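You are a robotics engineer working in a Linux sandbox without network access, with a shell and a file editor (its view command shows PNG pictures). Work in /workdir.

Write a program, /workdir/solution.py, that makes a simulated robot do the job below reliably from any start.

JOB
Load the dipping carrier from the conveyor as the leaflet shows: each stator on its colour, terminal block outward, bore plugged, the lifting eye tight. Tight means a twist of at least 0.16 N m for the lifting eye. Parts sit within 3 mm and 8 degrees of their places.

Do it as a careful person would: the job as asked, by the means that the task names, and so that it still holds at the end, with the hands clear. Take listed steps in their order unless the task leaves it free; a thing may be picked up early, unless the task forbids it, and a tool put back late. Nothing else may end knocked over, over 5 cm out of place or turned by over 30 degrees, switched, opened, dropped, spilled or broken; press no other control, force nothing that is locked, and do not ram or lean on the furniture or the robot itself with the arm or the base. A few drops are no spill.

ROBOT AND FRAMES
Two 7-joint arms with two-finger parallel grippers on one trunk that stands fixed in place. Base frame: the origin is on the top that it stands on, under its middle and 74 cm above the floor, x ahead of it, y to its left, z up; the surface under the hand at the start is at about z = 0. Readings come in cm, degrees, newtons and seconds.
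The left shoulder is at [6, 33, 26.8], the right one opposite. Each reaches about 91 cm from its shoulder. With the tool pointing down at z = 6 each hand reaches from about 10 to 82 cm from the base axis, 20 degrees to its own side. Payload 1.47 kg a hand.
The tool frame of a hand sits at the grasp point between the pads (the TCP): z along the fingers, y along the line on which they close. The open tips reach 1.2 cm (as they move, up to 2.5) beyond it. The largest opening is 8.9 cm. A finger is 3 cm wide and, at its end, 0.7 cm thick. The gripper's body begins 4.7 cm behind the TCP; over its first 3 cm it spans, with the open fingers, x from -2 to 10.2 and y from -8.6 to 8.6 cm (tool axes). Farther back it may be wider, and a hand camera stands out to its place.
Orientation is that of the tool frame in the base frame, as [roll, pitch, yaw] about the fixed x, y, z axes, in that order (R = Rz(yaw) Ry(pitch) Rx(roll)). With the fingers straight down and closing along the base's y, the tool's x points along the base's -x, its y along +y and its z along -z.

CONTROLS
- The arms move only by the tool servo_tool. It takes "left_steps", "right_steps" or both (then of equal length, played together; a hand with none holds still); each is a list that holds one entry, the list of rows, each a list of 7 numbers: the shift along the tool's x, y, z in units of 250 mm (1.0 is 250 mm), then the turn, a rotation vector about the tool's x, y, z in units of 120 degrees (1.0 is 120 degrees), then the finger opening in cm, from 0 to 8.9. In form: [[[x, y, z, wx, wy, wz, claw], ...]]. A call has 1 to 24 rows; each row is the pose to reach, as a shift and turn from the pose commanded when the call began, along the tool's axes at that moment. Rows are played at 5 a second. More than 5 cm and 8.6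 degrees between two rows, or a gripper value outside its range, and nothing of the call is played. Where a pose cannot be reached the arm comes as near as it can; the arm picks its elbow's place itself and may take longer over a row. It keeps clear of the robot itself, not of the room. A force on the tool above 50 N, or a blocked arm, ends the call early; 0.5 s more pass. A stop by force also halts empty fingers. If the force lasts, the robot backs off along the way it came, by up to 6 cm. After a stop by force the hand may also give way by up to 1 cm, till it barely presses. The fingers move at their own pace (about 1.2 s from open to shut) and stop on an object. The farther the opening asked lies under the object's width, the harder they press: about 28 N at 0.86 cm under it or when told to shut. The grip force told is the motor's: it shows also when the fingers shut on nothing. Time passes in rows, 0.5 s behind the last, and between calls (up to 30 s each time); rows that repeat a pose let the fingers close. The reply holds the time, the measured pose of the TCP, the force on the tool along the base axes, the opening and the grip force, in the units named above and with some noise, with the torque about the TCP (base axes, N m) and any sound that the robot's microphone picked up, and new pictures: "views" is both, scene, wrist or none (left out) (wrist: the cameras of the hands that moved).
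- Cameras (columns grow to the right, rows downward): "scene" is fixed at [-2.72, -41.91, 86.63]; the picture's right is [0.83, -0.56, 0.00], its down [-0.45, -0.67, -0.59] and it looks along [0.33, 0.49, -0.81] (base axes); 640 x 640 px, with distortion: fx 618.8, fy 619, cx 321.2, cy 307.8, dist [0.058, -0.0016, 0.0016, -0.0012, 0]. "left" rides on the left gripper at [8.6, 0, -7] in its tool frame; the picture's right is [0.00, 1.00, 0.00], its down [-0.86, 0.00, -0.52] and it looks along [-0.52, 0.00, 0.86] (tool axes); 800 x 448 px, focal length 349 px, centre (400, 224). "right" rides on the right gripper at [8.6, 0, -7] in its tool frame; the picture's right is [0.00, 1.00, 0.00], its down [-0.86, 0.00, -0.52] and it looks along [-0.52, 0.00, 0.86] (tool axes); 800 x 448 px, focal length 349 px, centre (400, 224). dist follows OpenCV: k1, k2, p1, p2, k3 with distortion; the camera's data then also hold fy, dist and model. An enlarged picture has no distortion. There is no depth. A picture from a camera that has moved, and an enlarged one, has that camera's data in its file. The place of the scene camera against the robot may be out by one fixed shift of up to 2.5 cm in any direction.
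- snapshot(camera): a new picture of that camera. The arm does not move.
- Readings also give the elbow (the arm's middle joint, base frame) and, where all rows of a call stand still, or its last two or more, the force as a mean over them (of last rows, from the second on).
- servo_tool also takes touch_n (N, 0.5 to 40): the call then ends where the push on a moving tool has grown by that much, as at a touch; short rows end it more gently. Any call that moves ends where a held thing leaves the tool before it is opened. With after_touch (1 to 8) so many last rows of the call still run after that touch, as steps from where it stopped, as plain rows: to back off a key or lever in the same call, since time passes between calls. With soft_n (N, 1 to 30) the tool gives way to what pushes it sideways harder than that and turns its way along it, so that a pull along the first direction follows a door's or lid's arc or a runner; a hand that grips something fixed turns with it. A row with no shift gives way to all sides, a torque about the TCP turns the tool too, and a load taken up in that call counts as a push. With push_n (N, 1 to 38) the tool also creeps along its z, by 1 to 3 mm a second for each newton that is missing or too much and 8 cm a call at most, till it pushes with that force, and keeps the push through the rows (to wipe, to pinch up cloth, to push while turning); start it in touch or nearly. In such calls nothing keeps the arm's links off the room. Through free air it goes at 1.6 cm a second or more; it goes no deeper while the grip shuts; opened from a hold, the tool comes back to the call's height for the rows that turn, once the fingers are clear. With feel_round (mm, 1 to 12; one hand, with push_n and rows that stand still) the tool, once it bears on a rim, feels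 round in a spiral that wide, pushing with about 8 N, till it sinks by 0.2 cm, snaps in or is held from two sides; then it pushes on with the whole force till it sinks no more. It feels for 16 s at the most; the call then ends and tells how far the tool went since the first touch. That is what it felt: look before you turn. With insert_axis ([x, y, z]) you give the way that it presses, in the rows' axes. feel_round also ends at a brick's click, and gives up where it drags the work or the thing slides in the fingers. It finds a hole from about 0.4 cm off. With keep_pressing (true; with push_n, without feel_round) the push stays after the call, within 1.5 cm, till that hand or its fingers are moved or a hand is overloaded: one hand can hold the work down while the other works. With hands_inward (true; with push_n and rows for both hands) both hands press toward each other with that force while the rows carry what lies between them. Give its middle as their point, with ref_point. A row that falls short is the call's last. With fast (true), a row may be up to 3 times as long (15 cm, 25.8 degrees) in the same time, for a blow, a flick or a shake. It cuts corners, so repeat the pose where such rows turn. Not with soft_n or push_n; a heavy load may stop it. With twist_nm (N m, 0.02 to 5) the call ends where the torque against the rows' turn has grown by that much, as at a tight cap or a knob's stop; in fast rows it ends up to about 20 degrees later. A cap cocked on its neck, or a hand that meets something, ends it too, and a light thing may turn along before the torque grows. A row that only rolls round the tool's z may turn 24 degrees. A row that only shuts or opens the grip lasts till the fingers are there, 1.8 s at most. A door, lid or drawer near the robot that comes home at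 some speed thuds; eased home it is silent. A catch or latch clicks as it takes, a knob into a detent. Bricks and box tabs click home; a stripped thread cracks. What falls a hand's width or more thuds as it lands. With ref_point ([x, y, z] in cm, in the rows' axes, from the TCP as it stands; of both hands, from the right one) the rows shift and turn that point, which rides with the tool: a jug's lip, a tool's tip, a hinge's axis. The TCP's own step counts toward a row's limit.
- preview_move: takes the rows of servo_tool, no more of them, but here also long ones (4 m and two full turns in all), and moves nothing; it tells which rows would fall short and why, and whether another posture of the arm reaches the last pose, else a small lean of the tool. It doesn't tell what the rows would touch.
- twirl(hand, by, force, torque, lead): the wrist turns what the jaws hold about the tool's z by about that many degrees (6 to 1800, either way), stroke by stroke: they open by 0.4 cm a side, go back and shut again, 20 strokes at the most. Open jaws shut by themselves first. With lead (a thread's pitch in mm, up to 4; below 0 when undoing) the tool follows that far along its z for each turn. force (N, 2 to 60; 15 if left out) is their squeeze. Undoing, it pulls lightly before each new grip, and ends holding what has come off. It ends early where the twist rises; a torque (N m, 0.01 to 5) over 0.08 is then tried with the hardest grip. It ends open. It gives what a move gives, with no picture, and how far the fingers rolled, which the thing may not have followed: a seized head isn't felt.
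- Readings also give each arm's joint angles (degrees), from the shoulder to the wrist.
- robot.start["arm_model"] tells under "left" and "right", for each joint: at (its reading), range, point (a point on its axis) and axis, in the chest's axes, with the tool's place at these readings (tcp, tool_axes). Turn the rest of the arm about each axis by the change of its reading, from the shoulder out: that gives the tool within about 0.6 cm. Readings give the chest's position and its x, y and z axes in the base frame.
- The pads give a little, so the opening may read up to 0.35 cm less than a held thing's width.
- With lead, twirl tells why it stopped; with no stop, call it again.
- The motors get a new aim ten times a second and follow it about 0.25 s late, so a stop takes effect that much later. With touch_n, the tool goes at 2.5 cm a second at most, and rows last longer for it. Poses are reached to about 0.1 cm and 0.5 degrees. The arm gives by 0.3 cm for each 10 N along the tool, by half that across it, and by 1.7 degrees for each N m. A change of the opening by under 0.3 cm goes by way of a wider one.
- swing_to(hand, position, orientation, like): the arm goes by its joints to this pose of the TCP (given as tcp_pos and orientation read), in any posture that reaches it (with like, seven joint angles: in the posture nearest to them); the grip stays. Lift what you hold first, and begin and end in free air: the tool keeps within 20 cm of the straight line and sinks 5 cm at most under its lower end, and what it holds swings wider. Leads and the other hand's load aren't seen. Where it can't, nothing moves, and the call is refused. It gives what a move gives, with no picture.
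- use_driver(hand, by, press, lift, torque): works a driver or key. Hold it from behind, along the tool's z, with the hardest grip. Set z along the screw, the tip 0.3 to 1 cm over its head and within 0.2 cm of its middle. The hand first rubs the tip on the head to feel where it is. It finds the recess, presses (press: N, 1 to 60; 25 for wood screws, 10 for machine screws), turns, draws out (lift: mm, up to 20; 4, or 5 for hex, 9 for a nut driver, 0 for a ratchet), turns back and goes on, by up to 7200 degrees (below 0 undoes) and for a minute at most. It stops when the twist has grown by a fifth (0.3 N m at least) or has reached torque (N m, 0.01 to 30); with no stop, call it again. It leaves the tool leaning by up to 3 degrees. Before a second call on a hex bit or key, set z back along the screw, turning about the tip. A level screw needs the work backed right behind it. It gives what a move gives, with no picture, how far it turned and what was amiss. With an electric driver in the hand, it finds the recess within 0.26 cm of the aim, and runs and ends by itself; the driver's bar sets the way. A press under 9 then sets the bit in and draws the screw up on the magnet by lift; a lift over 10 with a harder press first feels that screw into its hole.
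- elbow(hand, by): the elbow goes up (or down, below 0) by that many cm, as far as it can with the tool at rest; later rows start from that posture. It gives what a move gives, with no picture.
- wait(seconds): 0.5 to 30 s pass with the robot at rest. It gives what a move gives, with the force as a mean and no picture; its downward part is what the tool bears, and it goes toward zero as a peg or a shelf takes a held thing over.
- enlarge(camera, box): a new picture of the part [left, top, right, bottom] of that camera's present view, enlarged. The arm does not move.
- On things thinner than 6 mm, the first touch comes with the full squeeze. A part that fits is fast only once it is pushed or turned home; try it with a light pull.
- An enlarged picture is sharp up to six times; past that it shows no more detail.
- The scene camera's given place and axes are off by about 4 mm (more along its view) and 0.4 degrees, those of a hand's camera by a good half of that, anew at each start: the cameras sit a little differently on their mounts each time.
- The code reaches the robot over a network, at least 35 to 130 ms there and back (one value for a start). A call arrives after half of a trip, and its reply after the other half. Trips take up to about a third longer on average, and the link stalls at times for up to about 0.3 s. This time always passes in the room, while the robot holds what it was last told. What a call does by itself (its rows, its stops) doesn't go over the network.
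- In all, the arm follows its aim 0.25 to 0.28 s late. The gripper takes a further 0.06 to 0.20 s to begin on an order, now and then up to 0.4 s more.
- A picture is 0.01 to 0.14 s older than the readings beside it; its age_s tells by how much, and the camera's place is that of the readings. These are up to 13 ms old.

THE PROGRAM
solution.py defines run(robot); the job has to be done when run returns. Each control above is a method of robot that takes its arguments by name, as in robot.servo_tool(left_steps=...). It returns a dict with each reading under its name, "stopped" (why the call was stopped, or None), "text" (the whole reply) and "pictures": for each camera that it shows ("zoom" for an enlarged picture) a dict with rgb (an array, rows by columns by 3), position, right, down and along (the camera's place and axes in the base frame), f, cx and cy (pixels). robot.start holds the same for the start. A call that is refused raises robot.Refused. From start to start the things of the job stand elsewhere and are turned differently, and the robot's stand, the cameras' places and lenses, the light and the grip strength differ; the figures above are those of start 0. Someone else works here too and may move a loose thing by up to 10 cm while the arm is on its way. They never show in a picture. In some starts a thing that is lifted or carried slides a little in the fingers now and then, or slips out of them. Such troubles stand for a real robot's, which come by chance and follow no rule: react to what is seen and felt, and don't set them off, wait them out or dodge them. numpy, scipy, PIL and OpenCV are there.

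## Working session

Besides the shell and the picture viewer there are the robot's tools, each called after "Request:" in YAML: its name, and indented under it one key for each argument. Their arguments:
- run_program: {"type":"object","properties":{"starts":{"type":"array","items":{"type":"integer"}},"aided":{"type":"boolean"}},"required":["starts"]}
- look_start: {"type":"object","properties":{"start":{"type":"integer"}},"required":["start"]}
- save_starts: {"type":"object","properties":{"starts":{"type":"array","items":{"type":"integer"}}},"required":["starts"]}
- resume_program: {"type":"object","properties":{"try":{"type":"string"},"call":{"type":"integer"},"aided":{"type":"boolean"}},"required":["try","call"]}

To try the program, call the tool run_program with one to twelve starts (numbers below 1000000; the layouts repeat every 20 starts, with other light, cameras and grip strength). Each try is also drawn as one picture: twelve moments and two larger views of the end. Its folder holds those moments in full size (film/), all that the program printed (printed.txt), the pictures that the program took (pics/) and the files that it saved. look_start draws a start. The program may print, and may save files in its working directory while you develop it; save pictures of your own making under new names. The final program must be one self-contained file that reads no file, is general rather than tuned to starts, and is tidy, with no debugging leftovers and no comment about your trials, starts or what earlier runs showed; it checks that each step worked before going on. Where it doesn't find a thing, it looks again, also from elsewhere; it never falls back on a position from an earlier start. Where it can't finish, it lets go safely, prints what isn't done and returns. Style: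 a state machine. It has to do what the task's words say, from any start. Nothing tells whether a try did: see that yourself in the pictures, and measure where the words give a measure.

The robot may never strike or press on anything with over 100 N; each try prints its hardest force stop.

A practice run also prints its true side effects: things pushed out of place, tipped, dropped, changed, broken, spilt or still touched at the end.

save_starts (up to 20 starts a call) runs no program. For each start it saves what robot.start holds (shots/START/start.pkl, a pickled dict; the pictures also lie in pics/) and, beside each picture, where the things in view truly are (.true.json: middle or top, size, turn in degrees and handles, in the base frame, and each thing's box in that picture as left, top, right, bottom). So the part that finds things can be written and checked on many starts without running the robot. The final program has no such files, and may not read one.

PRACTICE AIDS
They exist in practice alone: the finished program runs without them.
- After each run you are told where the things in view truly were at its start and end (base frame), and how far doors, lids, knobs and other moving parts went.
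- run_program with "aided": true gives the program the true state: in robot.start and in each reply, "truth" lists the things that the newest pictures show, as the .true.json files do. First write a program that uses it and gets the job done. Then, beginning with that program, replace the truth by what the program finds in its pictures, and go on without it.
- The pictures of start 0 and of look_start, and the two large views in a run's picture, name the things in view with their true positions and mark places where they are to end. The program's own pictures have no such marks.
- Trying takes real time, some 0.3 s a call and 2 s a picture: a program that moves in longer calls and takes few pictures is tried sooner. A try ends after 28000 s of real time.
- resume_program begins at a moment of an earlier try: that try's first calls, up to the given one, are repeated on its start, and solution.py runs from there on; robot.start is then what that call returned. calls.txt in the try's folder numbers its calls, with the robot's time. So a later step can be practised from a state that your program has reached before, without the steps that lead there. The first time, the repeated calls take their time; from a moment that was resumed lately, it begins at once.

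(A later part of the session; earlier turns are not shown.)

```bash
        self.let_go()
        self.examine(part)
        return self.choose

    def insert(self):
        """Line the part up by sight and lower it until it touches."""
        hand, scene, kind = self.hand, self.scene, self.part.kind
        for height in (ENTRY[kind], ENTRY[kind] - 0.1):
            view = hand.look()
            self.see_hold(view)
            target = scene.stators[self.step.colour] if kind == 'plug' else scene.carrier
            if not scene.track(target, [view]):
                target.lose()
                raise Trouble(f'the {target.name} is not where it was')
            tool = min(mounting_tools(hand, self.goal(self.step)),
                       key=lambda option: length(turn_of(invert(hand.aim) @ option)))
            hand.move(shifted(tool, height * UP))
        low, high = HOME[kind]
        touched = hand.feel(shifted(tool, low * UP), 6, 0.35)
        if not touched or (hand.tool - tool)[2, 3] > high:
            print(f'The {self.part.name} has not gone in.')
            hand.move(shifted(tool, HOVER[kind] * UP))
            return self.set_aside
        if kind == 'eye':
            return self.start_thread
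        self.let_go()
        return self.verify

    def verify(self):
        """See where the part has come to stand."""
        self.part.pose = self.goal(self.step)
        if not (self.scene.track(self.part, [self.hand.look()]) and self.fills(self.part, self.step)):
            self.examine(self.part)
        return self.choose

    def start_thread(self):
        """Turn the eye on under a light push, and pull to feel that the thread has caught."""
        hand = self.hand
        for _ in range(3):
            hand.roll(170, push_n=4)
            rest = hand.aim
            if hand.feel(shifted(rest, 0.6 * UP), 5, 0.15):
                hand.move(rest)
                return self.run_down
            hand.roll(-170)
            hand.feel(shifted(hand.aim, -1.0 * UP), 5, 0.2)
        hand.feel(shifted(hand.aim, 2 * UP), 10)
        return self.set_aside

    def run_down(self):
        """Screw the eye down by half turns until the twist rises."""
        hand = self.hand
        for _ in range(14):
            self.regrip()
            if hand.roll(180, twist_nm=0.15):
                return self.tighten
            hand.move(shifted(hand.aim, -THREAD_PITCH / 2 * UP))
        self.let_go()
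        raise Trouble('the lifting eye does not come tight')

    def tighten(self):
        """Turn on in small steps until the twist, read at rest, is well above what is asked."""
        hand = self.hand
        self.regrip()
        for _ in range(16):
            hand.roll(3)
            if hand.twist() >= TIGHT:
                self.let_go()
                self.part.pose = standing(*self.goal(EYE_STEP)[:3, 3], yaw_of(hand.tool))
                self.part.seat = EYE_STEP
                return self.choose
        return self.run_down if self.may_try('tighten') else self.finish

    def inspect(self):
        """Look the loaded carrier over from three sides; whatever is amiss is done again."""
        scene = self.scene
        views = self.hand.look_around(scene.carrier.middle, 28)
        if not scene.track(scene.carrier, views):
            scene.carrier.lose()
            return self.choose
        for part in scene.parts:
            if not (scene.track(part, views) and self.fills(part, part.seat)):
                part.lose()
        return self.choose if scene.missing() and self.may_try('inspect') else self.finish

    def recover(self):
        """Get back to a state with an empty hand in free air."""
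        hand = self.hand
        if hand.held:
            hand.rise(hand.aim[2, 3] + 5)
            return self.set_aside
        hand.grip(max(hand.width + 1.0, 3.0))
        hand.rise(max(hand.aim[2, 3], 20))
        return self.choose if all(h.camera.calibrated for h in self.hands) else self.survey

    def finish(self):
        """Leave nothing in the hands, take them away, and tell what isn't done."""
        for hand in sorted(self.hands, key=lambda hand: hand is not self.hand):
            try:
                if hand.held:
                    hand.feel(shifted(hand.aim, -hand.aim[2, 3] * UP), 4)
                    self.let_go()
                hand.park()
            except (Trouble, self.robot.Refused) as trouble:
                print(f'finish: {trouble}')
        names = {'stator': 'the {} stator is not on its seat', 'plug': 'the {} bore is not plugged',
                 'eye': 'the lifting eye is not tight'}
        undone = [names[step.kind].format(step.colour) for step in self.open_steps()]
        print(f'Not done: {"; ".join(undone)}.' if undone else 'The carrier is loaded.')

    # The leaflet's steps

    def goal(self, step):
        if step.kind == 'plug':
            return self.scene.stators[step.colour].pose
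        place = seat_place(step.colour) if step.colour else standing(0, 0, POST_TOP, THREAD_START)
        return self.scene.carrier.pose @ place

    def parts_for(self, step):
        return [part for part in self.scene.parts if part.kind == step.kind
                and (part.kind != 'stator' or part.colour == step.colour)]

    def open_steps(self):
        done = [part.seat for part in self.scene.parts]
        return [step for step in STEPS + [EYE_STEP] if step not in done]

    def fills(self, part, step):
        goal = self.goal(step._replace(kind='stator'))
        error = invert(goal) @ part.pose
        angle = length(turn_of(error)) if part.kind == 'stator' else tilt_of(error)
        return length(error[:3, 3]) < 0.27 and angle < 6

    def note_seats(self):
        for step in self.open_steps():
            for part in self.parts_for(step):
                if step != EYE_STEP and not part.seat and self.fills(part, step):
                    part.seat = step

    def may_try(self, what):
        self.tries[what] += 1
        return self.tries[what] <= MOST_TRIES

    # Shared moves

    def hands_near(self, place):
        return sorted(self.hands, key=lambda hand: hand.radius(place) - 15 * (hand is self.hand))

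    def use(self, hand):
        for other in self.hands:
            if other is not hand:
                self.hand = other
                other.park()
        self.hand = hand

    def overview(self, stations):
        hand = self.hand
        return [hand.look() for station in stations if hand.travel(hand.station(*station))]

    def examine(self, thing):
        """Look closely at a thing from several sides; it is lost if it isn't there."""
        self.use(self.hands_near(thing.middle)[0])
        views = self.hand.look_around(thing.middle, 19 + thing.shape.reach)
        if not (views and self.scene.examine(thing, views)):
            thing.lose()
        return thing.pose is not None

    def see_hold(self, view):
        hand, part = self.hand, self.part
        spread = np.array([0.2, 0.02, 0.2, 0.3, 3, 3 * (part.kind == 'stator')])
        pose = fit_edges([view], part.shape, hand.tool @ hand.hold, spread, [], axes=hand.tool)
        part.pose = hand.tool @ hand.hold
        return invert(hand.tool) @ pose

    def let_go(self):
        hand = self.hand
        hand.release(min(self.grasp.opening, self.grasp.width + 1.2))
        hand.move(backed(hand.aim, APPROACH))

    def regrip(self):
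        """Take the eye's ring again half a turn back, if the wrist has room for that."""
        hand = self.hand
        if hand.wrist + 180 > WRIST_LIMIT:
            return
        hand.release(5.8)
        hand.roll(-180, 22)
        hand.grip(0)
        if abs(hand.width - self.grasp.width) > 0.4:
            raise Trouble('the fingers have missed the ring of the lifting eye')

    def note_drop(self):
        hand = self.hand
        hand.held.pose = hand.tool @ hand.hold
        hand.held.lose()
        hand.held = None


def run(robot):
    Job(robot).run()
EOF
python3 - <<'EOF'
p='src/a_head.py'; s=open(p).read()
s=s.replace("from scipy.spatial.transform","from scipy.spatial import KDTree\nfrom scipy.spatial.transform")
s=s.replace("np.clip(pose[2, 2], -1, 1)","np.clip(pose[..., 2, 2], -1, 1)")
s=s.replace('''def steps(low''','''def apart(pose, other, distance, angle):
    change = invert(pose) @ other
    return length(change[:3, 3]) > distance or length(turn_of(change)) > angle


def steps(low''')
open(p,'w').write(s)
p='src/c_vision.py'; s=open(p).read()
s=s.replace("        self.pairs = []\n","        self.pairs, self.calibrated = [], False\n")
open(p,'w').write(s)
p='src/d_scene.py'; s=open(p).read()
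s=s.replace("        self.last_seen = None\n        self.seat = None\n","        self.last_seen = self.seat = None\n        self.close_views = []\n")
a=s.index('    def track('); b=s.index('    def upright(')
s=s[:a]+'''    def track(self, thing, views):
        """Confirm a thing near where it was, and correct its place."""
        if thing.stands:
            return self.accept(thing, self.fit(thing, views, [thing.pose]))
        others = self.around(thing)
        pose = fit_edges(views + thing.close_views, thing.shape, thing.pose,
                         np.array([0.1] * 3 + [2] * 3), others)
        return self.accept(thing, assess(views, thing.shape, pose, others))

    def examine(self, thing, views):
        """Settle a thing's place and attitude on views from several sides."""
        if thing not in self.parts:
            return self.track(thing, views)
        match = max(self.fit(thing, views, [thing.pose], freely=True),
                    self.tumbled(thing, views, thing.middle), key=worth)
        pose = on_level(match.pose)
        thing.close_views = views if pose is None else []
        return self.accept(thing, match if pose is None else self.fit(thing, views, [pose]))

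    def review(self, view):
        """Give up the places of loose things that a view should show well and doesn't."""
        for thing in self.loose:
            if thing.pose is not None and not thing.seat and view.shows(thing.middle):
                match = assess([view], thing.shape, thing.pose, self.around(thing))
                if match.seen > 0.7 and match.edges < 0.2 and match.colour < 0.3:
                    thing.lose()

    def calibrate(self, camera, views):
        """Find how a camera sits on its mount from its views of the carrier."""
        carrier = self.carrier
        for _ in range(2):
            carrier.pose = fit_edges(views, carrier.shape, carrier.pose,
                                     np.array([0.8, 0.8, 0, 0, 0, 6]), [], camera=camera)
        camera.calibrated = True

    def place_conveyor(self):
        """The conveyor lies under the row of stators, as they stand at first."""
        row = np.array([stator.pose[:3, 3] for stator in self.stators.values()])
        row = row[np.isclose(row[:, 2], PALLET_TOP)]
        if self.conveyor.pose is None and len(row) > 1:
            row = row[np.argsort(length(row - self.carrier.middle))]
            self.conveyor.shape = conveyor_shape(length(row - row[0]))
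            self.conveyor.pose = standing(*row[0, :2], 0, bearing(row[-1] - row[0]))

'''+s[b:]
open(p,'w').write(s)
EOF
cat > dev/wrap.py <<'EOF'


# ======================= development wrapper (not in the final file)
import pickle as _pk, time as _tm, traceback as _tb
from PIL import Image as _Im
np.set_printoptions(precision=2, suppress=True, linewidth=200)
_G = {'truth': [], 'n': 0, 'calls': 0, 'clock': 0, 'job': None}
def _d(T): return 'None' if T is None else f"({T[0,3]:.2f},{T[1,3]:.2f},{T[2,3]:.2f}) yaw {bearing(T[:3,0]):.1f} tilt {tilt_of(T):.1f}"
def _true(t, T):
    k = {'stator': t.colour}.get(t.kind, t.kind); c = transform(T, t.shape.middle)[0]
    L = [x for x in _G['truth'] or [] if k in x['name']]
    return (min(L, key=lambda x: length(np.array(x['centre']) - c)) if L else None), c
def _terr(t, T):
    x, c = _true(t, T)
    return '' if x is None else f"| err {c - x['centre']} yaw {x['yaw']} tilt {x['tilt']}"
class _Rob:
    def __init__(s, r): s.r = r; s.start = r.start; s.Refused = r.Refused
    def __getattr__(s, n):
        def f(**k):
            _G['calls'] += 1
            r = getattr(s.r, n)(**k)
            if 'clock' in r: _G['clock'] = r['clock']
            if r.get('truth') is not None and n in ('snapshot', 'enlarge'): _G['truth'] = r['truth']
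            if n == 'preview_move' and 'short' in r['text']: print('      preview:', r['text'][:230])
            if r.get('stopped'):
                h = 'left' if 'left_steps' in k else 'right'
                print('      stop:', r['stopped'][:110], r.get(h + '_tcp_pos'), r.get(h + '_force'))
            for l in r.get('text', '').split('\n'):
                if l.startswith(('sound', 'heard')) or 'thud' in l: print('      ', l)
            return r
        return f
def _patch(cls, name):
    def deco(f):
        o = getattr(cls, name)
        def g(*a, **k): return f(o, *a, **k)
        g.__name__ = name; setattr(cls, name, g)
    return deco
@_patch(Hand, 'look')
def _(o, s, *a, **k):
    v = o(s, *a, **k); _G['n'] += 1; v.n = _G['n']
    _Im.fromarray(v.rgb).save(f'v{v.n:03d}.png', compress_level=1)
    _pk.dump(dict(side=s.side, given=v.given, bias=s.camera.bias, mount=s.camera.mount, focal=v.focal, centre=v.centre, width=s.width, tool=s.tool, truth=_G['truth'],
                  held=s.held and s.scene.loose.index(s.held), hold=s.hold, poses=[t.pose for t in s.scene.loose], joints=s.read('joint angles')), open(f'v{v.n:03d}.pkl', 'wb'))
    print(f'    view {v.n} {s.side} {s.tool[:3,3]} yaw {yaw_of(s.tool):.0f} lean {tilt_of(s.tool @ DOWN):.0f} J {s.read("joint angles").round().astype(int)}')
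    return v
@_patch(Scene, 'accept')
def _(o, s, t, m):
    ok = o(s, t, m); print(f'    {"ok " if ok else "NO "}{t.name} {_d(m.pose)} c{m.colour:.2f} e{m.edges:.2f} s{m.seen:.1f}', _terr(t, m.pose)); return ok
@_patch(Thing, 'lose')
def _(o, s): print('    LOSE', s.name, _d(s.pose), _terr(s, s.pose) if s.pose is not None else ''); return o(s)
@_patch(Hand, 'twist')
def _(o, s): r = o(s); print(f'      twist {r:.3f} yaw {yaw_of(s.tool):.1f} z {s.tool[2,3]:.2f}', s.read('force')); return r
@_patch(Job, 'see_hold')
def _(o, s, v):
    h = s.hand; old = h.hold; r = o(s, v); p = s.part
    x, c = _true(p, h.tool @ old); mid = lambda T: transform(T, p.shape.middle)[0]
    m = assess([v], p.shape, h.tool @ r, [])
    tr = '' if x is None else f"TRUE shift {rotate(invert(h.tool), x['centre'] - c)} yaw {wrap(x['yaw'] - bearing((h.tool @ old)[:3,0])):.0f} tilt {x['tilt']} (exp {tilt_of(h.tool @ old):.0f})"
    print(f'    hold v{v.n} {p.name} w{h.width} seen shift {mid(r) - mid(old)} turn {turn_of(r @ invert(old))} e{m.edges:.2f} s{m.seen:.2f} used {mid(h.hold) - mid(old)}', tr); return r
for _n in 'survey choose search approach pick carry set_aside insert verify start_thread run_down tighten inspect recover finish'.split() + globals().get('_MORE', []):
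    @_patch(Job, _n)
    def _(o, s, _n=_n):
        if _n != 'choose': print(f"[{_G['calls']} t{_G['clock']:.0f} cpu{_tm.process_time():.0f}] {_n.upper()} {s.part and s.part.name} {s.step and s.step.colour}")
        if _n == 'pick':
            g = s.grasp; T = s.part.pose @ g.relative; a = invert(g.relative)[:3, 2]
            print(f'    grasp {s.hand.side} purpose {g.purpose} cost {g.cost:.2f} width {g.width} open {g.opening} pitch {bearing([-a[2], a[0]]):.0f} lean {tilt_of(T @ DOWN):.0f} wrist {s.hand.wrist_at(T):.0f}')
        return o(s)
def run(robot):
    job = _G['job'] = Job(_Rob(robot))
    try:
        globals().get('_setup', lambda j: None)(job)
        job.run()
    except Exception: print(_tb.format_exc())
EOF
cat > build.sh <<'EOF'
#!/bin/bash
# build.sh [extra dev files...]
cd /workdir
python3 - "$@" <<'PY'
import glob,sys
s='\n\n\n'.join(open(f).read().strip('\n') for f in sorted(glob.glob('src/[a-z]_*.py')))+'\n'
open('final.py','w').write(s)
for f in sys.argv[1:]: s+=open(f).read()
open('solution.py','w').write(s); compile(s,'solution.py','exec'); print(len(open('final.py').readlines()),'lines')
PY
EOF
chmod +x build.sh; ./build.sh dev/wrap.py; python3 -c "
import solution as s,time
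t=time.time(); sc=s.Scene(); print(time.time()-t, [len(t.shape.points) for t in sc.loose], len(sc.fixed[1].shape.points), len(s.gripper_shape(5).points))
t=time.time(); s.gripper_shape(5.1); print(time.time()-t)
"; df -h /workdir
```

```text
1527 lines
0.03155827522277832 [1533, 1516, 545, 545, 545, 545, 325, 325, 325, 325, 264] 3996 1319
0.008685588836669922
Filesystem      Size  Used Avail Use% Mounted on
/dev/vda        252G  1.7G   80G   3% /
```

Request:
run_program:
  starts: [8,3]
  aided: true

```text
start 8: the program ran to its end; ended at 1245 s after 721 calls; force stops 0; side effects: none; picture: runs/010_start8/film.png
truly, at the start (base frame, cm): blue-banded stator middle [35.0, 21.5, 9.4], turned 90.0 degrees; red-banded stator middle [35.0, 30.4, 9.4], turned -90.0 degrees; green-banded stator middle [35.0, 39.2, 9.4], turned 0.0 degrees; yellow-banded stator middle [35.0, 48.1, 9.4], turned -180.0 degrees; masking plug middle [34.8, -19.1, 3.6], turned -20.0 degrees; masking plug middle [26.3, -16.6, 3.6], turned -149.0 degrees; masking plug middle [18.0, -30.8, 3.6], turned 126.0 degrees; masking plug middle [18.8, -15.0, 3.6], turned 104.0 degrees; lifting eye middle [35.7, -30.1, 2.8], turned 1.0 degrees; small pallet middle [35.0, 21.5, 6.8], turned -90.0 degrees; small pallet middle [35.0, 30.4, 6.8], turned -90.0 degrees; dipping carrier middle [33.0, 0.0, 5.0], turned -90.0 degrees; small pallet middle [35.0, 39.2, 6.8], turned -90.0 degrees; leaflet middle [64.4, 3.1, 13.3], turned -89.0 degrees; small pallet middle [35.0, 48.1, 6.8], turned -90.0 degrees
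truly, at the end (base frame, cm): blue-banded stator middle [37.9, -4.8, 3.8], turned -45.0 degrees; red-banded stator middle [28.2, 4.8, 3.8], turned 135.0 degrees; green-banded stator middle [37.9, 4.9, 3.8], turned 44.0 degrees; yellow-banded stator middle [28.3, -4.9, 3.8], turned -139.0 degrees; masking plug middle [28.2, 4.8, 4.3], turned 86.0 degrees; masking plug middle [37.9, 4.9, 4.3], turned -147.0 degrees; masking plug middle [18.0, -30.8, 3.6], turned 126.0 degrees; masking plug middle [39.4, -30.1, 1.4], turned 8.0 degrees; lifting eye middle [35.7, -30.1, 2.8], turned 1.0 degrees; small pallet middle [35.0, 48.1, 6.8], turned -90.0 degrees; small pallet middle [35.0, 39.3, 6.8], turned -90.0 degrees; small pallet middle [35.0, 30.5, 6.8], turned -90.0 degrees; small pallet middle [35.0, 21.5, 6.8], turned -91.0 degrees
 0
[685 t1191 cpu260] PICK plug red
    grasp right purpose 0 cost 0.00 width 1.6 open 3.5 pitch 0 lean 0 wrist -2
    view 169 right [ 41.96 -43.46   7.9 ] yaw -18 lean 0 J [ 72 -57 -86 142 -66  67  48]
    hold v169 plug w1.57 seen shift [ 0.03 -0.   -0.17] turn [-0.33 -1.98 -0.  ] e0.59 s0.51 used [0. 0. 0.] TRUE shift [ 0.02  0.02 -0.03] yaw -122 tilt 0 (exp 0)
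[690 t1199 cpu260] CARRY plug red
      preview: right hand would fall short: row 11 (row 11: the arm would meet the other arm; short by 7.0 cm and 0.0 degrees; another posture of the arm reaches the last pose)
      preview: right hand would fall short: row 9, 10, 11 (row 9: the arm would meet the other arm; short by 0.7 cm and 1.0 degrees; another posture of the arm reaches the last pose)
[692 t1199 cpu260] SET_ASIDE plug red
      stop: stopped in row 8 (right hand): the force on the tool changed by as much as was asked; the commanded pose now l [42.07, -43.49, 7.89] [-0.6, 0.4, 0.9]
    view 170 right [ 40.71 -45.18  17.52] yaw -131 lean 8 J [ 46 -42 -64 143 -36  60 138]
    view 171 right [ 44.13 -44.03  17.52] yaw -16 lean 8 J [ 79 -55 -77 125 -49  86  41]
    view 172 right [ 41.78 -41.3   17.49] yaw 99 lean 8 J [ 80 -74 -66 138 -68  97 -57]
    ok plug (42.14,-43.60,0.00) yaw 160.3 tilt 0.0 c0.90 e0.82 s3.0 | err [-0.06 -0.   -0.03] yaw 42.0 tilt 0
[706 t1221 cpu261] APPROACH plug red
    view 173 right [ 42.15 -43.66  13.88] yaw -20 lean 0 J [ 71 -62 -75 138 -61  79  50]
    ok plug (42.13,-43.58,0.00) yaw 160.3 tilt 0.0 c0.85 e0.76 s1.0 | err [-0.06  0.02 -0.03] yaw 42.0 tilt 0
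[709 t1228 cpu262] PICK plug red
    grasp right purpose 0 cost 0.00 width 1.6 open 3.5 pitch 0 lean 0 wrist -3
    view 174 right [ 42.05 -43.61   7.91] yaw -20 lean 0 J [ 73 -63 -85 141 -69  72  52]
    hold v174 plug w1.58 seen shift [-0.05 -0.04 -0.04] turn [ 0.39 -1.75  0.01] e0.68 s0.51 used [0. 0. 0.] TRUE shift [ 0.06 -0.07 -0.03] yaw -118 tilt 0 (exp 0)
[714 t1235 cpu262] CARRY plug red
      stop: stopped in row 10 (right hand): the held thing left the tool; the commanded pose is now the measured one [38.53, -31.04, 14.89] [0.5, 0.3, 0.5]
carry: the plug has left the fingers
    LOSE plug (38.62,-31.01,6.98) yaw -159.5 tilt 0.2 | err [-3.59 12.59  6.96] yaw 42.0 tilt 0
[716 t1238 cpu262] RECOVER plug red
[719 t1241 cpu262] SEARCH plug red
[719 t1241 cpu262] FINISH plug red
Not done: the blue bore is not plugged; the red bore is not plugged; the yellow bore is not plugged; the lifting eye is not tight.

start 3: the program ran to its end; ended at 874 s after 508 calls; force stops 0; side effects: none; picture: runs/010_start3/film.png
truly, at the start (base frame, cm): blue-banded stator middle [30.0, 16.5, 9.4], turned 90.0 degrees; red-banded stator middle [30.0, 25.4, 9.4], turned -90.0 degrees; green-banded stator middle [30.0, 34.2, 9.4], turned 0.0 degrees; yellow-banded stator middle [30.0, 43.1, 9.4], turned -180.0 degrees; masking plug middle [27.0, -25.2, 3.6], turned -162.0 degrees; masking plug middle [37.2, -22.2, 3.6], turned 39.0 degrees; masking plug middle [47.9, -37.0, 3.6], turned 116.0 degrees; lifting eye middle [27.8, -49.0, 2.8], turned 112.0 degrees; leaflet middle [53.5, -5.2, 13.3], turned -90.0 degrees; small pallet middle [30.0, 16.5, 6.8], turned -90.0 degrees; dipping carrier middle [28.0, -5.0, 5.0], turned -90.0 degrees; small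 pallet middle [30.0, 25.4, 6.8], turned -90.0 degrees; small pallet middle [30.0, 34.2, 6.8], turned -90.0 degrees
truly, at the end (base frame, cm): blue-banded stator middle [32.8, -9.7, 3.8], turned -45.0 degrees; red-banded stator middle [23.3, -0.2, 3.8], turned 135.0 degrees; green-banded stator middle [32.8, -0.1, 3.8], turned 47.0 degrees; yellow-banded stator middle [23.3, -9.8, 3.8], turned -135.0 degrees; masking plug middle [27.0, -25.2, 3.6], turned -162.0 degrees; masking plug middle [23.3, -0.3, 4.3], turned 152.0 degrees; masking plug middle [47.9, -37.0, 3.6], turned 116.0 degrees; masking plug middle [20.0, -38.2, 3.6], turned -32.0 degrees; lifting eye middle [27.8, -49.0, 2.8], turned 112.0 degrees; small pallet middle [29.9, 43.0, 6.8], turned -90.0 degrees
 118]
    ok plug (23.27,-0.31,0.70) yaw -5.6 tilt 0.0 c0.77 e0.81 s1.9 | err [-0.04 -0.01 -0.03] yaw 152.0 tilt 0
    view 122 left [24.54  1.52 18.2 ] yaw 52 lean 8 J [104 -27 -46 144 -15  53 122]
    view 123 left [24.31 -2.25 18.32] yaw -63 lean 8 J [144 -22 -76 128 -22  68  18]
    view 124 left [21.12 -0.45 18.33] yaw -178 lean 8 J [146 -50 -64 140 -54  77 -67]
    NO plug (25.64,-0.42,1.04) yaw 4.6 tilt 24.2 c0.58 e0.40 s2.5 | err [ 0.87 -0.01 -0.  ] yaw 152.0 tilt 0
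    LOSE plug (23.27,-0.31,0.70) yaw -5.6 tilt 0.0 | err [-0.04 -0.01 -0.03] yaw 152.0 tilt 0
    view 125 left [29.95 50.06 32.91] yaw 10 lean 22 J [ 43 -89 -35 143 -52  99  26]
    view 126 left [37.96 28.1  32.79] yaw 0 lean 22 J [ 65 -62 -32 144 -44  79  48]
    view 127 left [21.97 15.01 33.01] yaw -25 lean 15 J [ 81 -63 -13 147 -22  85  48]
    view 128 left [29.95  6.03 33.16] yaw -50 lean 25 J [ 91 -52 -30 143 -34  63  26]
    ok plug (23.27,-0.31,0.70) yaw -135.8 tilt 0.0 c0.74 e0.76 s2.6 | err [-0.03 -0.01 -0.02] yaw 152.0 tilt 0
    view 129 left [21.15 -0.49 18.31] yaw -178 lean 8 J [136 -38 -59 141 -44  67 -75]
    view 130 left [24.32 -2.23 18.18] yaw -63 lean 8 J [127 -10 -62 129 -10  64   8]
    view 131 left [24.69  1.4  18.25] yaw 52 lean 8 J [ 97 -24 -40 144 -10  52 118]
    NO plug (21.82,-2.50,1.18) yaw -97.9 tilt 29.2 c0.66 e0.40 s2.4 | err [-0.51 -0.75 -0.01] yaw 152.0 tilt 0
    LOSE plug (23.27,-0.31,0.70) yaw -135.8 tilt 0.0 | err [-0.03 -0.01 -0.02] yaw 152.0 tilt 0
    view 132 left [47.97 29.96 33.19] yaw -0 lean 25 J [ 76 -55 -48 132 -55  73  45]
    view 133 left [45.97 54.13 32.87] yaw 20 lean 25 J [ 58 -65 -55 127 -63  80  37]
    view 134 left [13.97 60.02 33.12] yaw 80 lean 15 J [ 11 -81 -33 139 -51 109  62]
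    view 135 left [13.99  7.85 32.96] yaw -80 lean 10 J [ 95 -54 -14 143 -12  81   7]
    ok plug (23.28,-0.31,0.70) yaw 76.4 tilt 0.0 c0.74 e0.71 s2.8 | err [-0.02 -0.01 -0.03] yaw 152.0 tilt 0
    view 136 left [21.14 -0.38 18.32] yaw -178 lean 8 J [124 -30 -50 143 -35  61 -82]
    view 137 left [24.35 -2.35 18.21] yaw -63 lean 8 J [110  -6 -47 128  -5  64   4]
    view 138 left [24.65  1.45 18.25] yaw 52 lean 8 J [ 90 -22 -33 144  -6  52 114]
    ok plug (23.57,0.17,6.91) yaw 140.6 tilt 150.4 c0.62 e0.45 s2.4 | err [-0.65 -1.03 -0.5 ] yaw 152.0 tilt 0
[506 t868 cpu134] FINISH plug blue
Not done: the blue bore is not plugged; the red bore is not plugged; the green bore is not plugged; the yellow bore is not plugged; the lifting eye is not tight.
```

```bash
cd /workdir; wc -l src/*; cut -c1-215 runs/010_start8/printed.txt | head -135
```

```text
  113 src/a_head.py
  224 src/b_models.py
  248 src/c_vision.py
  189 src/d_scene.py
  243 src/e_hand.py
  132 src/f_plan.py
  370 src/g_job.py
 1519 total
[0 t0 cpu0] SURVEY None None
    view 1 right [ 30.08 -49.94  33.03] yaw -10 lean 22 J [-15 -58 -19 148 -10  67 -16]
    view 2 right [ 37.95 -28.03  33.01] yaw 0 lean 22 J [ -1 -50   9 147   5  61   4]
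    view 3 right [ 22.13 -15.    32.94] yaw 25 lean 15 J [ 19 -66  19 147  16  82   4]
    view 4 right [30.05 -5.92 33.05] yaw 50 lean 25 J [ 25 -45  17 145  20  56 -18]
    ok carrier (32.83,0.19,0.00) yaw -0.1 tilt 0.0 c0.93 e0.76 s2.9 | err [-0.18  0.19 -0.05] yaw -90.0 tilt 0
    view 5 right [33.39 -1.02 31.04] yaw -64 lean 10 J [-22 -23  64 111  11  81 102]
    view 6 right [31.48  0.48 31.02] yaw 166 lean 10 J [  14   -9   31  111   13   82 -124]
    view 7 left [29.95 49.98 32.94] yaw 10 lean 22 J [-12 -59 -20 148 -12  68 -14]
    view 8 left [37.87 27.9  32.85] yaw 0 lean 22 J [  3 -50   6 147   2  61   7]
    view 9 left [21.9  14.92 32.89] yaw -25 lean 15 J [ 23 -65  18 148  14  81   7]
    view 10 left [30.09  5.87 32.98] yaw -50 lean 25 J [ 29 -44  14 145  17  55 -15]
    view 11 left [31.72 -0.27 30.96] yaw -166 lean 10 J [  49   -8   -2  112    9   81 -120]
    view 12 left [33.66  1.25 31.05] yaw 64 lean 10 J [ 33  -8  19 111  -6  81 117]
    ok leaflet (55.07,3.14,0.00) yaw 1.3 tilt 0.0 c0.83 e0.80 s1.3 | err [ 0.16  0.25 -0.08] yaw -89.0 tilt 0
    ok blue stator (35.00,21.53,6.30) yaw 90.4 tilt 0.0 c0.60 e0.62 s3.4 | err [-0.    0.02 -0.02] yaw 90.0 tilt 0
    ok red stator (35.01,30.36,6.30) yaw -90.5 tilt 0.0 c0.63 e0.60 s4.0 | err [ 0.01 -0.04 -0.02] yaw -90.0 tilt 0
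    ok green stator (34.99,39.25,6.30) yaw -0.6 tilt 0.0 c0.56 e0.56 s3.7 | err [-0.01  0.05 -0.02] yaw 0.0 tilt 0
    ok yellow stator (34.98,48.06,6.30) yaw 179.5 tilt 0.0 c0.65 e0.67 s2.7 | err [-0.01 -0.04 -0.02] yaw -180.0 tilt 0
    ok plug (18.80,-15.01,0.00) yaw -166.5 tilt 0.0 c0.92 e0.81 s4.0 | err [ 0.   -0.01 -0.02] yaw 104.0 tilt 0
    ok plug (26.31,-16.65,0.00) yaw -108.0 tilt 0.0 c0.93 e0.77 s4.0 | err [ 0.02 -0.04 -0.02] yaw -149.0 tilt 0
    ok plug (34.84,-19.10,0.00) yaw 164.1 tilt 0.0 c0.90 e0.79 s4.0 | err [ 0.05  0.   -0.02] yaw -20.0 tilt 0
    ok plug (17.95,-30.82,0.00) yaw 38.5 tilt 0.0 c0.91 e0.80 s4.0 | err [-0.05 -0.03 -0.02] yaw 126.0 tilt 0
    ok lifting eye (35.63,-30.17,0.00) yaw -178.9 tilt 0.0 c0.65 e0.73 s4.0 | err [-0.06 -0.07 -0.07] yaw 1.0 tilt 0
[49 t72 cpu22] APPROACH blue stator blue
    view 13 left [35.02 21.64 16.31] yaw 90 lean 0 J [ 22 -27  -1 154  -1  53 112]
    ok blue stator (35.01,21.54,6.30) yaw 90.0 tilt 0.0 c0.59 e0.66 s0.9 | err [ 0.01  0.03 -0.02] yaw 90.0 tilt 0
[52 t95 cpu22] PICK blue stator blue
    grasp left purpose 0 cost 0.49 width 5.4 open 7.3 pitch 0 lean 0 wrist 112
    view 14 left [34.97 21.49 10.35] yaw 90 lean 0 J [ 22 -19  -1 159   0  40 112]
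    hold v14 blue stator w5.38 seen shift [-0.1   0.04  0.07] turn [0.08 0.55 0.07] e0.60 s0.73 used [0. 0. 0.] TRUE shift [-0.03  0.03 -0.02] yaw 0 tilt 0 (exp 0)
[57 t102 cpu22] CARRY blue stator blue
[60 t108 cpu22] INSERT blue stator blue
    view 15 left [37.74 -4.82 15.11] yaw -45 lean 0 J [ 45  10   5 119  -1  52   6]
    hold v15 blue stator w5.38 seen shift [-0.07  0.02 -0.  ] turn [ 0.42 -0.27 -0.28] e0.64 s0.72 used [0. 0. 0.] TRUE shift [-0.01 -0.06  0.04] yaw -0 tilt 0 (exp 0)
    ok carrier (32.98,0.03,0.00) yaw 0.1 tilt 0.0 c0.89 e0.73 s0.6 | err [-0.03  0.03 -0.05] yaw -90.0 tilt 0
    view 16 left [37.8  -4.75  7.15] yaw -45 lean 0 J [ 47  18   3 123  -1  40   6]
    hold v16 blue stator w5.38 seen shift [-0.09  0.04 -0.  ] turn [ 0.06  0.13 -0.08] e0.63 s0.73 used [0. 0. 0.] TRUE shift [-0.01  0.04 -0.02] yaw -0 tilt 0 (exp 0)
    ok carrier (32.99,-0.00,0.00) yaw -0.1 tilt 0.0 c0.72 e0.73 s0.5 | err [-0.01 -0.   -0.05] yaw -90.0 tilt 0
      stop: stopped in row 9 (left hand): the force on the tool changed by as much as was asked; the commanded pose now li [37.88, -4.83, 4.75] [-0.6, 1.0, -3.3]
[67 t119 cpu23] VERIFY blue stator blue
    view 17 left [37.81 -4.64 10.74] yaw -45 lean 0 J [ 46  14   4 121  -1  45   5]
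    ok blue stator (37.84,-4.83,0.70) yaw -45.0 tilt 0.0 c0.62 e0.67 s0.9 | err [-0.06 -0.02 -0.02] yaw -45.0 tilt 0
[68 t119 cpu23] APPROACH red stator red
    view 18 left [35.03 30.25 16.23] yaw 89 lean 0 J [ 13 -32  -7 157  -5  54  98]
    ok red stator (35.02,30.33,6.30) yaw -90.2 tilt 0.0 c0.64 e0.63 s0.9 | err [ 0.02 -0.06 -0.02] yaw -90.0 tilt 0
[72 t125 cpu23] PICK red stator red
    grasp left purpose 0 cost 0.35 width 5.4 open 7.3 pitch 0 lean 0 wrist 95
    view 19 left [34.99 30.34 10.42] yaw 90 lean 0 J [ 12 -24  -8 162  -4  41  98]
    hold v19 red stator w5.4 seen shift [-0.09  0.03  0.1 ] turn [-0.13  0.96 -1.28] e0.53 s0.68 used [0. 0. 0.] TRUE shift [ 0.06  0.01 -0.02] yaw 0 tilt 0 (exp 0)
[77 t133 cpu23] CARRY red stator red
[80 t139 cpu23] INSERT red stator red
    view 20 left [28.28  4.84 15.16] yaw -45 lean 0 J [ 57 -15  -5 146  -2  50   8]
    hold v20 red stator w5.4 seen shift [ 0.    0.05 -0.05] turn [ 0.06  0.3  -0.09] e0.60 s0.66 used [0. 0. 0.] TRUE shift [0.05 0.02 0.02] yaw 0 tilt 0 (exp 0)
    ok carrier (32.96,0.02,0.00) yaw -0.1 tilt 0.0 c0.82 e0.79 s0.6 | err [-0.04  0.02 -0.05] yaw -90.0 tilt 0
    view 21 left [28.18  4.85  7.12] yaw -45 lean 0 J [ 57  -4  -5 151  -1  33   7]
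    hold v21 red stator w5.4 seen shift [ 0.01  0.06 -0.04] turn [ 0.08  0.38 -0.16] e0.69 s0.66 used [0. 0. 0.] TRUE shift [ 0.06  0.02 -0.02] yaw 0 tilt 0 (exp 0)
    ok carrier (32.94,0.01,0.00) yaw 0.0 tilt 0.0 c0.77 e0.76 s0.5 | err [-0.07  0.01 -0.05] yaw -90.0 tilt 0
      stop: stopped in row 9 (left hand): the force on the tool changed by as much as was asked; the commanded pose now li [28.13, 4.77, 4.81] [-0.5, 0.2, -2.1]
[87 t149 cpu24] VERIFY red stator red
    view 22 left [28.17  4.9  10.79] yaw -45 lean 0 J [ 56 -10  -4 149  -1  41   8]
    ok red stator (28.12,4.73,0.70) yaw 135.1 tilt 0.0 c0.70 e0.66 s0.9 | err [-0.08  0.03 -0.02] yaw 135.0 tilt 0
[88 t149 cpu24] APPROACH green stator green
    view 23 left [34.9  39.24 16.27] yaw -1 lean 0 J [ 18 -34 -29 156 -19  57   3]
    ok green stator (34.93,39.19,6.30) yaw -0.1 tilt 0.0 c0.65 e0.60 s0.9 | err [-0.08 -0.01 -0.02] yaw 0.0 tilt 0
[91 t153 cpu24] PICK green stator green
    grasp left purpose 0 cost 0.30 width 5.4 open 7.3 pitch 0 lean 0 wrist -12
    view 24 left [34.81 39.22 10.28] yaw 0 lean 0 J [ 18 -26 -33 161 -20  43   3]
    hold v24 green stator w5.41 seen shift [ 0.04  0.03 -0.11] turn [-0.11  1.36  0.26] e0.53 s0.71 used [0. 0. 0.] TRUE shift [ 0.08  0.02 -0.02] yaw -0 tilt 0 (exp 0)
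[96 t160 cpu25] CARRY green stator green
      stop: stopped in row 13 (left hand): the held thing left the tool; the commanded pose is now the measured one [36.68, 15.36, 14.87] [-1.6, -1.1, 1.0]
carry: the green stator has left the fingers
    LOSE green stator (36.79,15.42,10.89) yaw 25.8 tilt 0.1 | err [  1.78 -23.79   4.57] yaw 0.0 tilt 0
[98 t164 cpu25] RECOVER green stator green
[101 t166 cpu25] SEARCH green stator green
    view 25 left [37.45 23.42 26.59] yaw 85 lean 8 J [ 17 -30  -4 139   6  70  96]
    view 26 left [43.69 11.74 26.52] yaw -30 lean 8 J [ 34  -2  -5 111   0  78   0]
    view 27 left [30.39 11.08 26.46] yaw -145 lean 8 J [ 54 -30  -5 140 -11  70 -92]
    ok green stator (35.21,25.81,6.30) yaw 1.8 tilt 0.0 c0.61 e0.59 s3.0 | err [ 0.01  0.01 -0.02] yaw 2.0 tilt 0
    view 28 left [33.73 24.19 23.45] yaw -129 lean 8 J [ 42 -40 -16 150 -19  69 -92]
    view 29 left [37.43 25.4  23.45] yaw -14 lean 8 J [ 18 -22  -4 136  -1  74   1]
    view 30 left [34.83 28.14 23.36] yaw 101 lean 8 J [ -4 -39   7 150  13  67  97]
    ok green stator (35.22,25.84,6.30) yaw 1.2 tilt 0.0 c0.56 e0.59 s3.0 | err [ 0.01  0.04 -0.02] yaw 2.0 tilt 0
[119 t195 cpu32] APPROACH green stator green
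    view 31 left [35.23 25.96 16.32] yaw 1 lean 0 J [ 18 -29  -4 155  -3  54  17]
    ok green stator (35.19,25.79,6.30) yaw 2.5 tilt 0.0 c0.63 e0.66 s0.9 | err [-0.02 -0.01 -0.02] yaw 2.0 tilt 0
[122 t203 cpu32] PICK green stator green
    grasp left purpose 0 cost 0.30 width 5.4 open 7.3 pitch 0 lean 0 wrist 16
    view 32 left [35.17 25.89 10.26] yaw 3 lean 0 J [ 18 -21  -4 161  -2  40  18]
    hold v32 green stator w5.42 seen shift [-0.01  0.02  0.  ] turn [ 0.72  2.07 -0.63] e0.48 s0.74 used [0. 0. 0.] TRUE shift [ 0.02 -0.01 -0.02] yaw -1 tilt 0 (exp 0)
[127 t211 cpu32] CARRY green stator green
[129 t214 cpu32] INSERT green stator green
    view 33 left [37.74  4.86 15.15] yaw 45 lean 0 J [ 22  -3  19 134   2  49  85]
    hold v33 green stator w5.42 seen shift [-0.02  0.04  0.06] turn [ 0.55  2.24 -0.16] e0.56 s0.75 used [0. 0. 0.] TRUE shift [0.07 0.01 0.07] yaw -0 tilt 0 (exp 0)
    ok carrier (32.98,-0.02,0.00) yaw 0.0 tilt 0.0 c0.84 e0.68 s0.5 | err [-0.02 -0.02 -0.05] yaw -90.0 tilt 0
    view 34 left [37.75  4.93  7.05] yaw 45 lean 0 J [ 22   7  19 138  -4  35  89]
    hold v34 green stator w5.42 seen shift [-0.03  0.05  0.05] turn [ 0.18  0.83 -0.05] e0.55 s0.72 used [0. 0. 0.] TRUE shift [ 0.01  0.06 -0.03] yaw 0 tilt 0 (exp 0)
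    ok carrier (32.97,-0.05,0.00) yaw 0.1 tilt 0.0 c0.69 e0.71 s0.5 | err [-0.03 -0.05 -0.05] yaw -90.0 tilt 0
      stop: stopped in row 9 (left hand): the force on the tool changed by as much as was asked; the commanded pose now li [37.83, 4.82, 4.65] [-0.2, 1.2, -2.6]
[136 t224 cpu33] VERIFY green stator green
    view 35 left [37.79  4.79 10.73] yaw 45 lean 0 J [ 22   2  19 136  -1  42  87]
    ok green stator (37.88,4.83,0.70) yaw 44.7 tilt 0.0 c0.70 e0.67 s0.9 | err [-0.03 -0.08 -0.02] yaw 45.0 tilt 0
[137 t224 cpu33] APPROACH yellow stator yellow
    view 36 left [34.81 48.11 16.22] yaw -0 lean 0 J [ -2 -26 -26 151 -14  53 -17]
    ok yellow stator (34.98,48.04,6.30) yaw -179.7 tilt 0.0 c0.72 e0.63 s0.9 | err [-0.01 -0.06 -0.02] yaw -180.0 tilt 0
[140 t229 cpu33] PICK yellow stator yellow
    grasp left purpose 0 cost 0.46 width 5.4 open 7.3 pitch 0 lean 0 wrist -27
    view 37 left [34.93 48.08 10.31] yaw 0 lean 0 J [ -1 -17 -28 156 -13  40 -18]
    hold v37 yellow stator w5.38 seen shift [ 0.    0.02 -0.11] turn [-0.09  0.03  0.41] e0.61 s0.64 used [0. 0. 0.] TRUE shift [ 0.01 -0.02 -0.02] yaw -0 tilt 0 (exp 0)
[145 t236 cpu33] CARRY yellow stator yellow
[148 t244 cpu33] INSERT yellow stator yellow
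    view 38 left [28.23 -4.9  14.94] yaw 45 lean 0 J [ 21   0  38 131   0  49 105]
    hold v38 yellow stator w5.34 seen shift [ 0.35  0.09 -0.3 ] turn [ 0.63 -0.27  4.48] e0.31 s0.62 used [0. 0. 0.] TRUE shift [-0.01  0.04  0.41] yaw -4 tilt 1 (exp 0)
    ok carrier (33.01,-0.03,0.00) yaw 0.0 tilt 0.0 c0.71 e0.76 s0.5 | err [ 0.   -0.03 -0.05] yaw -90.0 tilt 0
    view 39 left [28.34 -4.88  7.09] yaw 45 lean 0 J [ 23  12  36 134 -11  37 113]
    hold v39 yellow stator w5.34 seen shift [ 0.31  0.03 -0.24] turn [ 0.88 -0.17  5.07] e0.41 s0.62 used [0. 0. 0.] TRUE shift [ 0.04 -0.01  0.46] yaw -4 tilt 1 (exp 0)
    ok carrier (32.96,-0.02,0.00) yaw -0.0 tilt 0.0 c0.45 e0.69 s0.4 | err [-0.04 -0.02 -0.05] yaw -90.0 tilt 0
      stop: stopped in row 8 (left hand): the force on the tool changed by as much as was asked; the commanded pose now li [28.25, -4.9, 5.1] [-0.2, 0.3, -2.3]
[155 t254 cpu34] VERIFY yellow stator yellow
    view 40 left [28.19 -4.93 11.15] yaw 45 lean 0 J [ 22   5  38 133  -5  43 108]
    ok yellow stator (28.28,-4.86,0.70) yaw -139.3 tilt 0.0 c0.71 e0.70 s0.9 | err [-0.02  0.04 -0.02] yaw -139.0 tilt 0
[156 t254 cpu34] APPROACH plug green
    view 41 right [ 26.41 -16.7   14.03] yaw 42 lean 0 J [ -9 -52  48 162  40  65 -36]
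    ok plug (26.31,-16.65,0.00) yaw -108.0 tilt 0.0 c0.88 e0.82 s1.0 | err [ 0.01 -0.05 -0.02] yaw -149.0 tilt 0
[161 t266 cpu35] PICK plug green
    grasp right purpose 0 cost 0.00 width 1.6 open 3.5 pitch 0 lean 0 wrist 3
    view 42 right [ 26.38 -16.71   7.97] yaw 42 lean 0 J [-11 -42  58 166  47  50 -38]
    hold v42 plug w1.55 seen shift [-0.24 -0.1   0.3 ] turn [ 0.1   3.19 -0.01] e0.56 s0.56 used [0. 0. 0.] TRUE shift [ 0.03  0.02 -0.03] yaw -41 tilt 1 (exp 0)
[166 t274 cpu35] CARRY plug green
[168 t279 cpu36] INSERT plug green
    view 43 right [37.91  4.82 19.1 ] yaw 44 lean 0 J [-60 -28 100 113  30  65 -16]
    hold v43 plug w1.55 seen shift [-0.13 -0.01  0.02] turn [ 0.62 -0.97  0.01] e0.55 s0.54 used [0. 0. 0.] TRUE shift [-0.01 -0.    0.  ] yaw -41 tilt 0 (exp 0)
    ok green stator (37.87,4.85,0.70) yaw 46.6 tilt 0.0 c0.62 e0.57 s0.9 | err [-0.03 -0.06 -0.02] yaw 45.0 tilt 0
    view 44 right [37.98  4.79 15.27] yaw 46 lean 0 J [-63 -30 105 116  34  60 -20]
    hold v44 plug w1.55 seen shift [-0.03  0.01 -0.1 ] turn [ 0.49 -1.45  0.  ] e0.60 s0.53 used [0. 0. 0.] TRUE shift [ 0.04  0.   -0.03] yaw -41 tilt 0 (exp 0)
```

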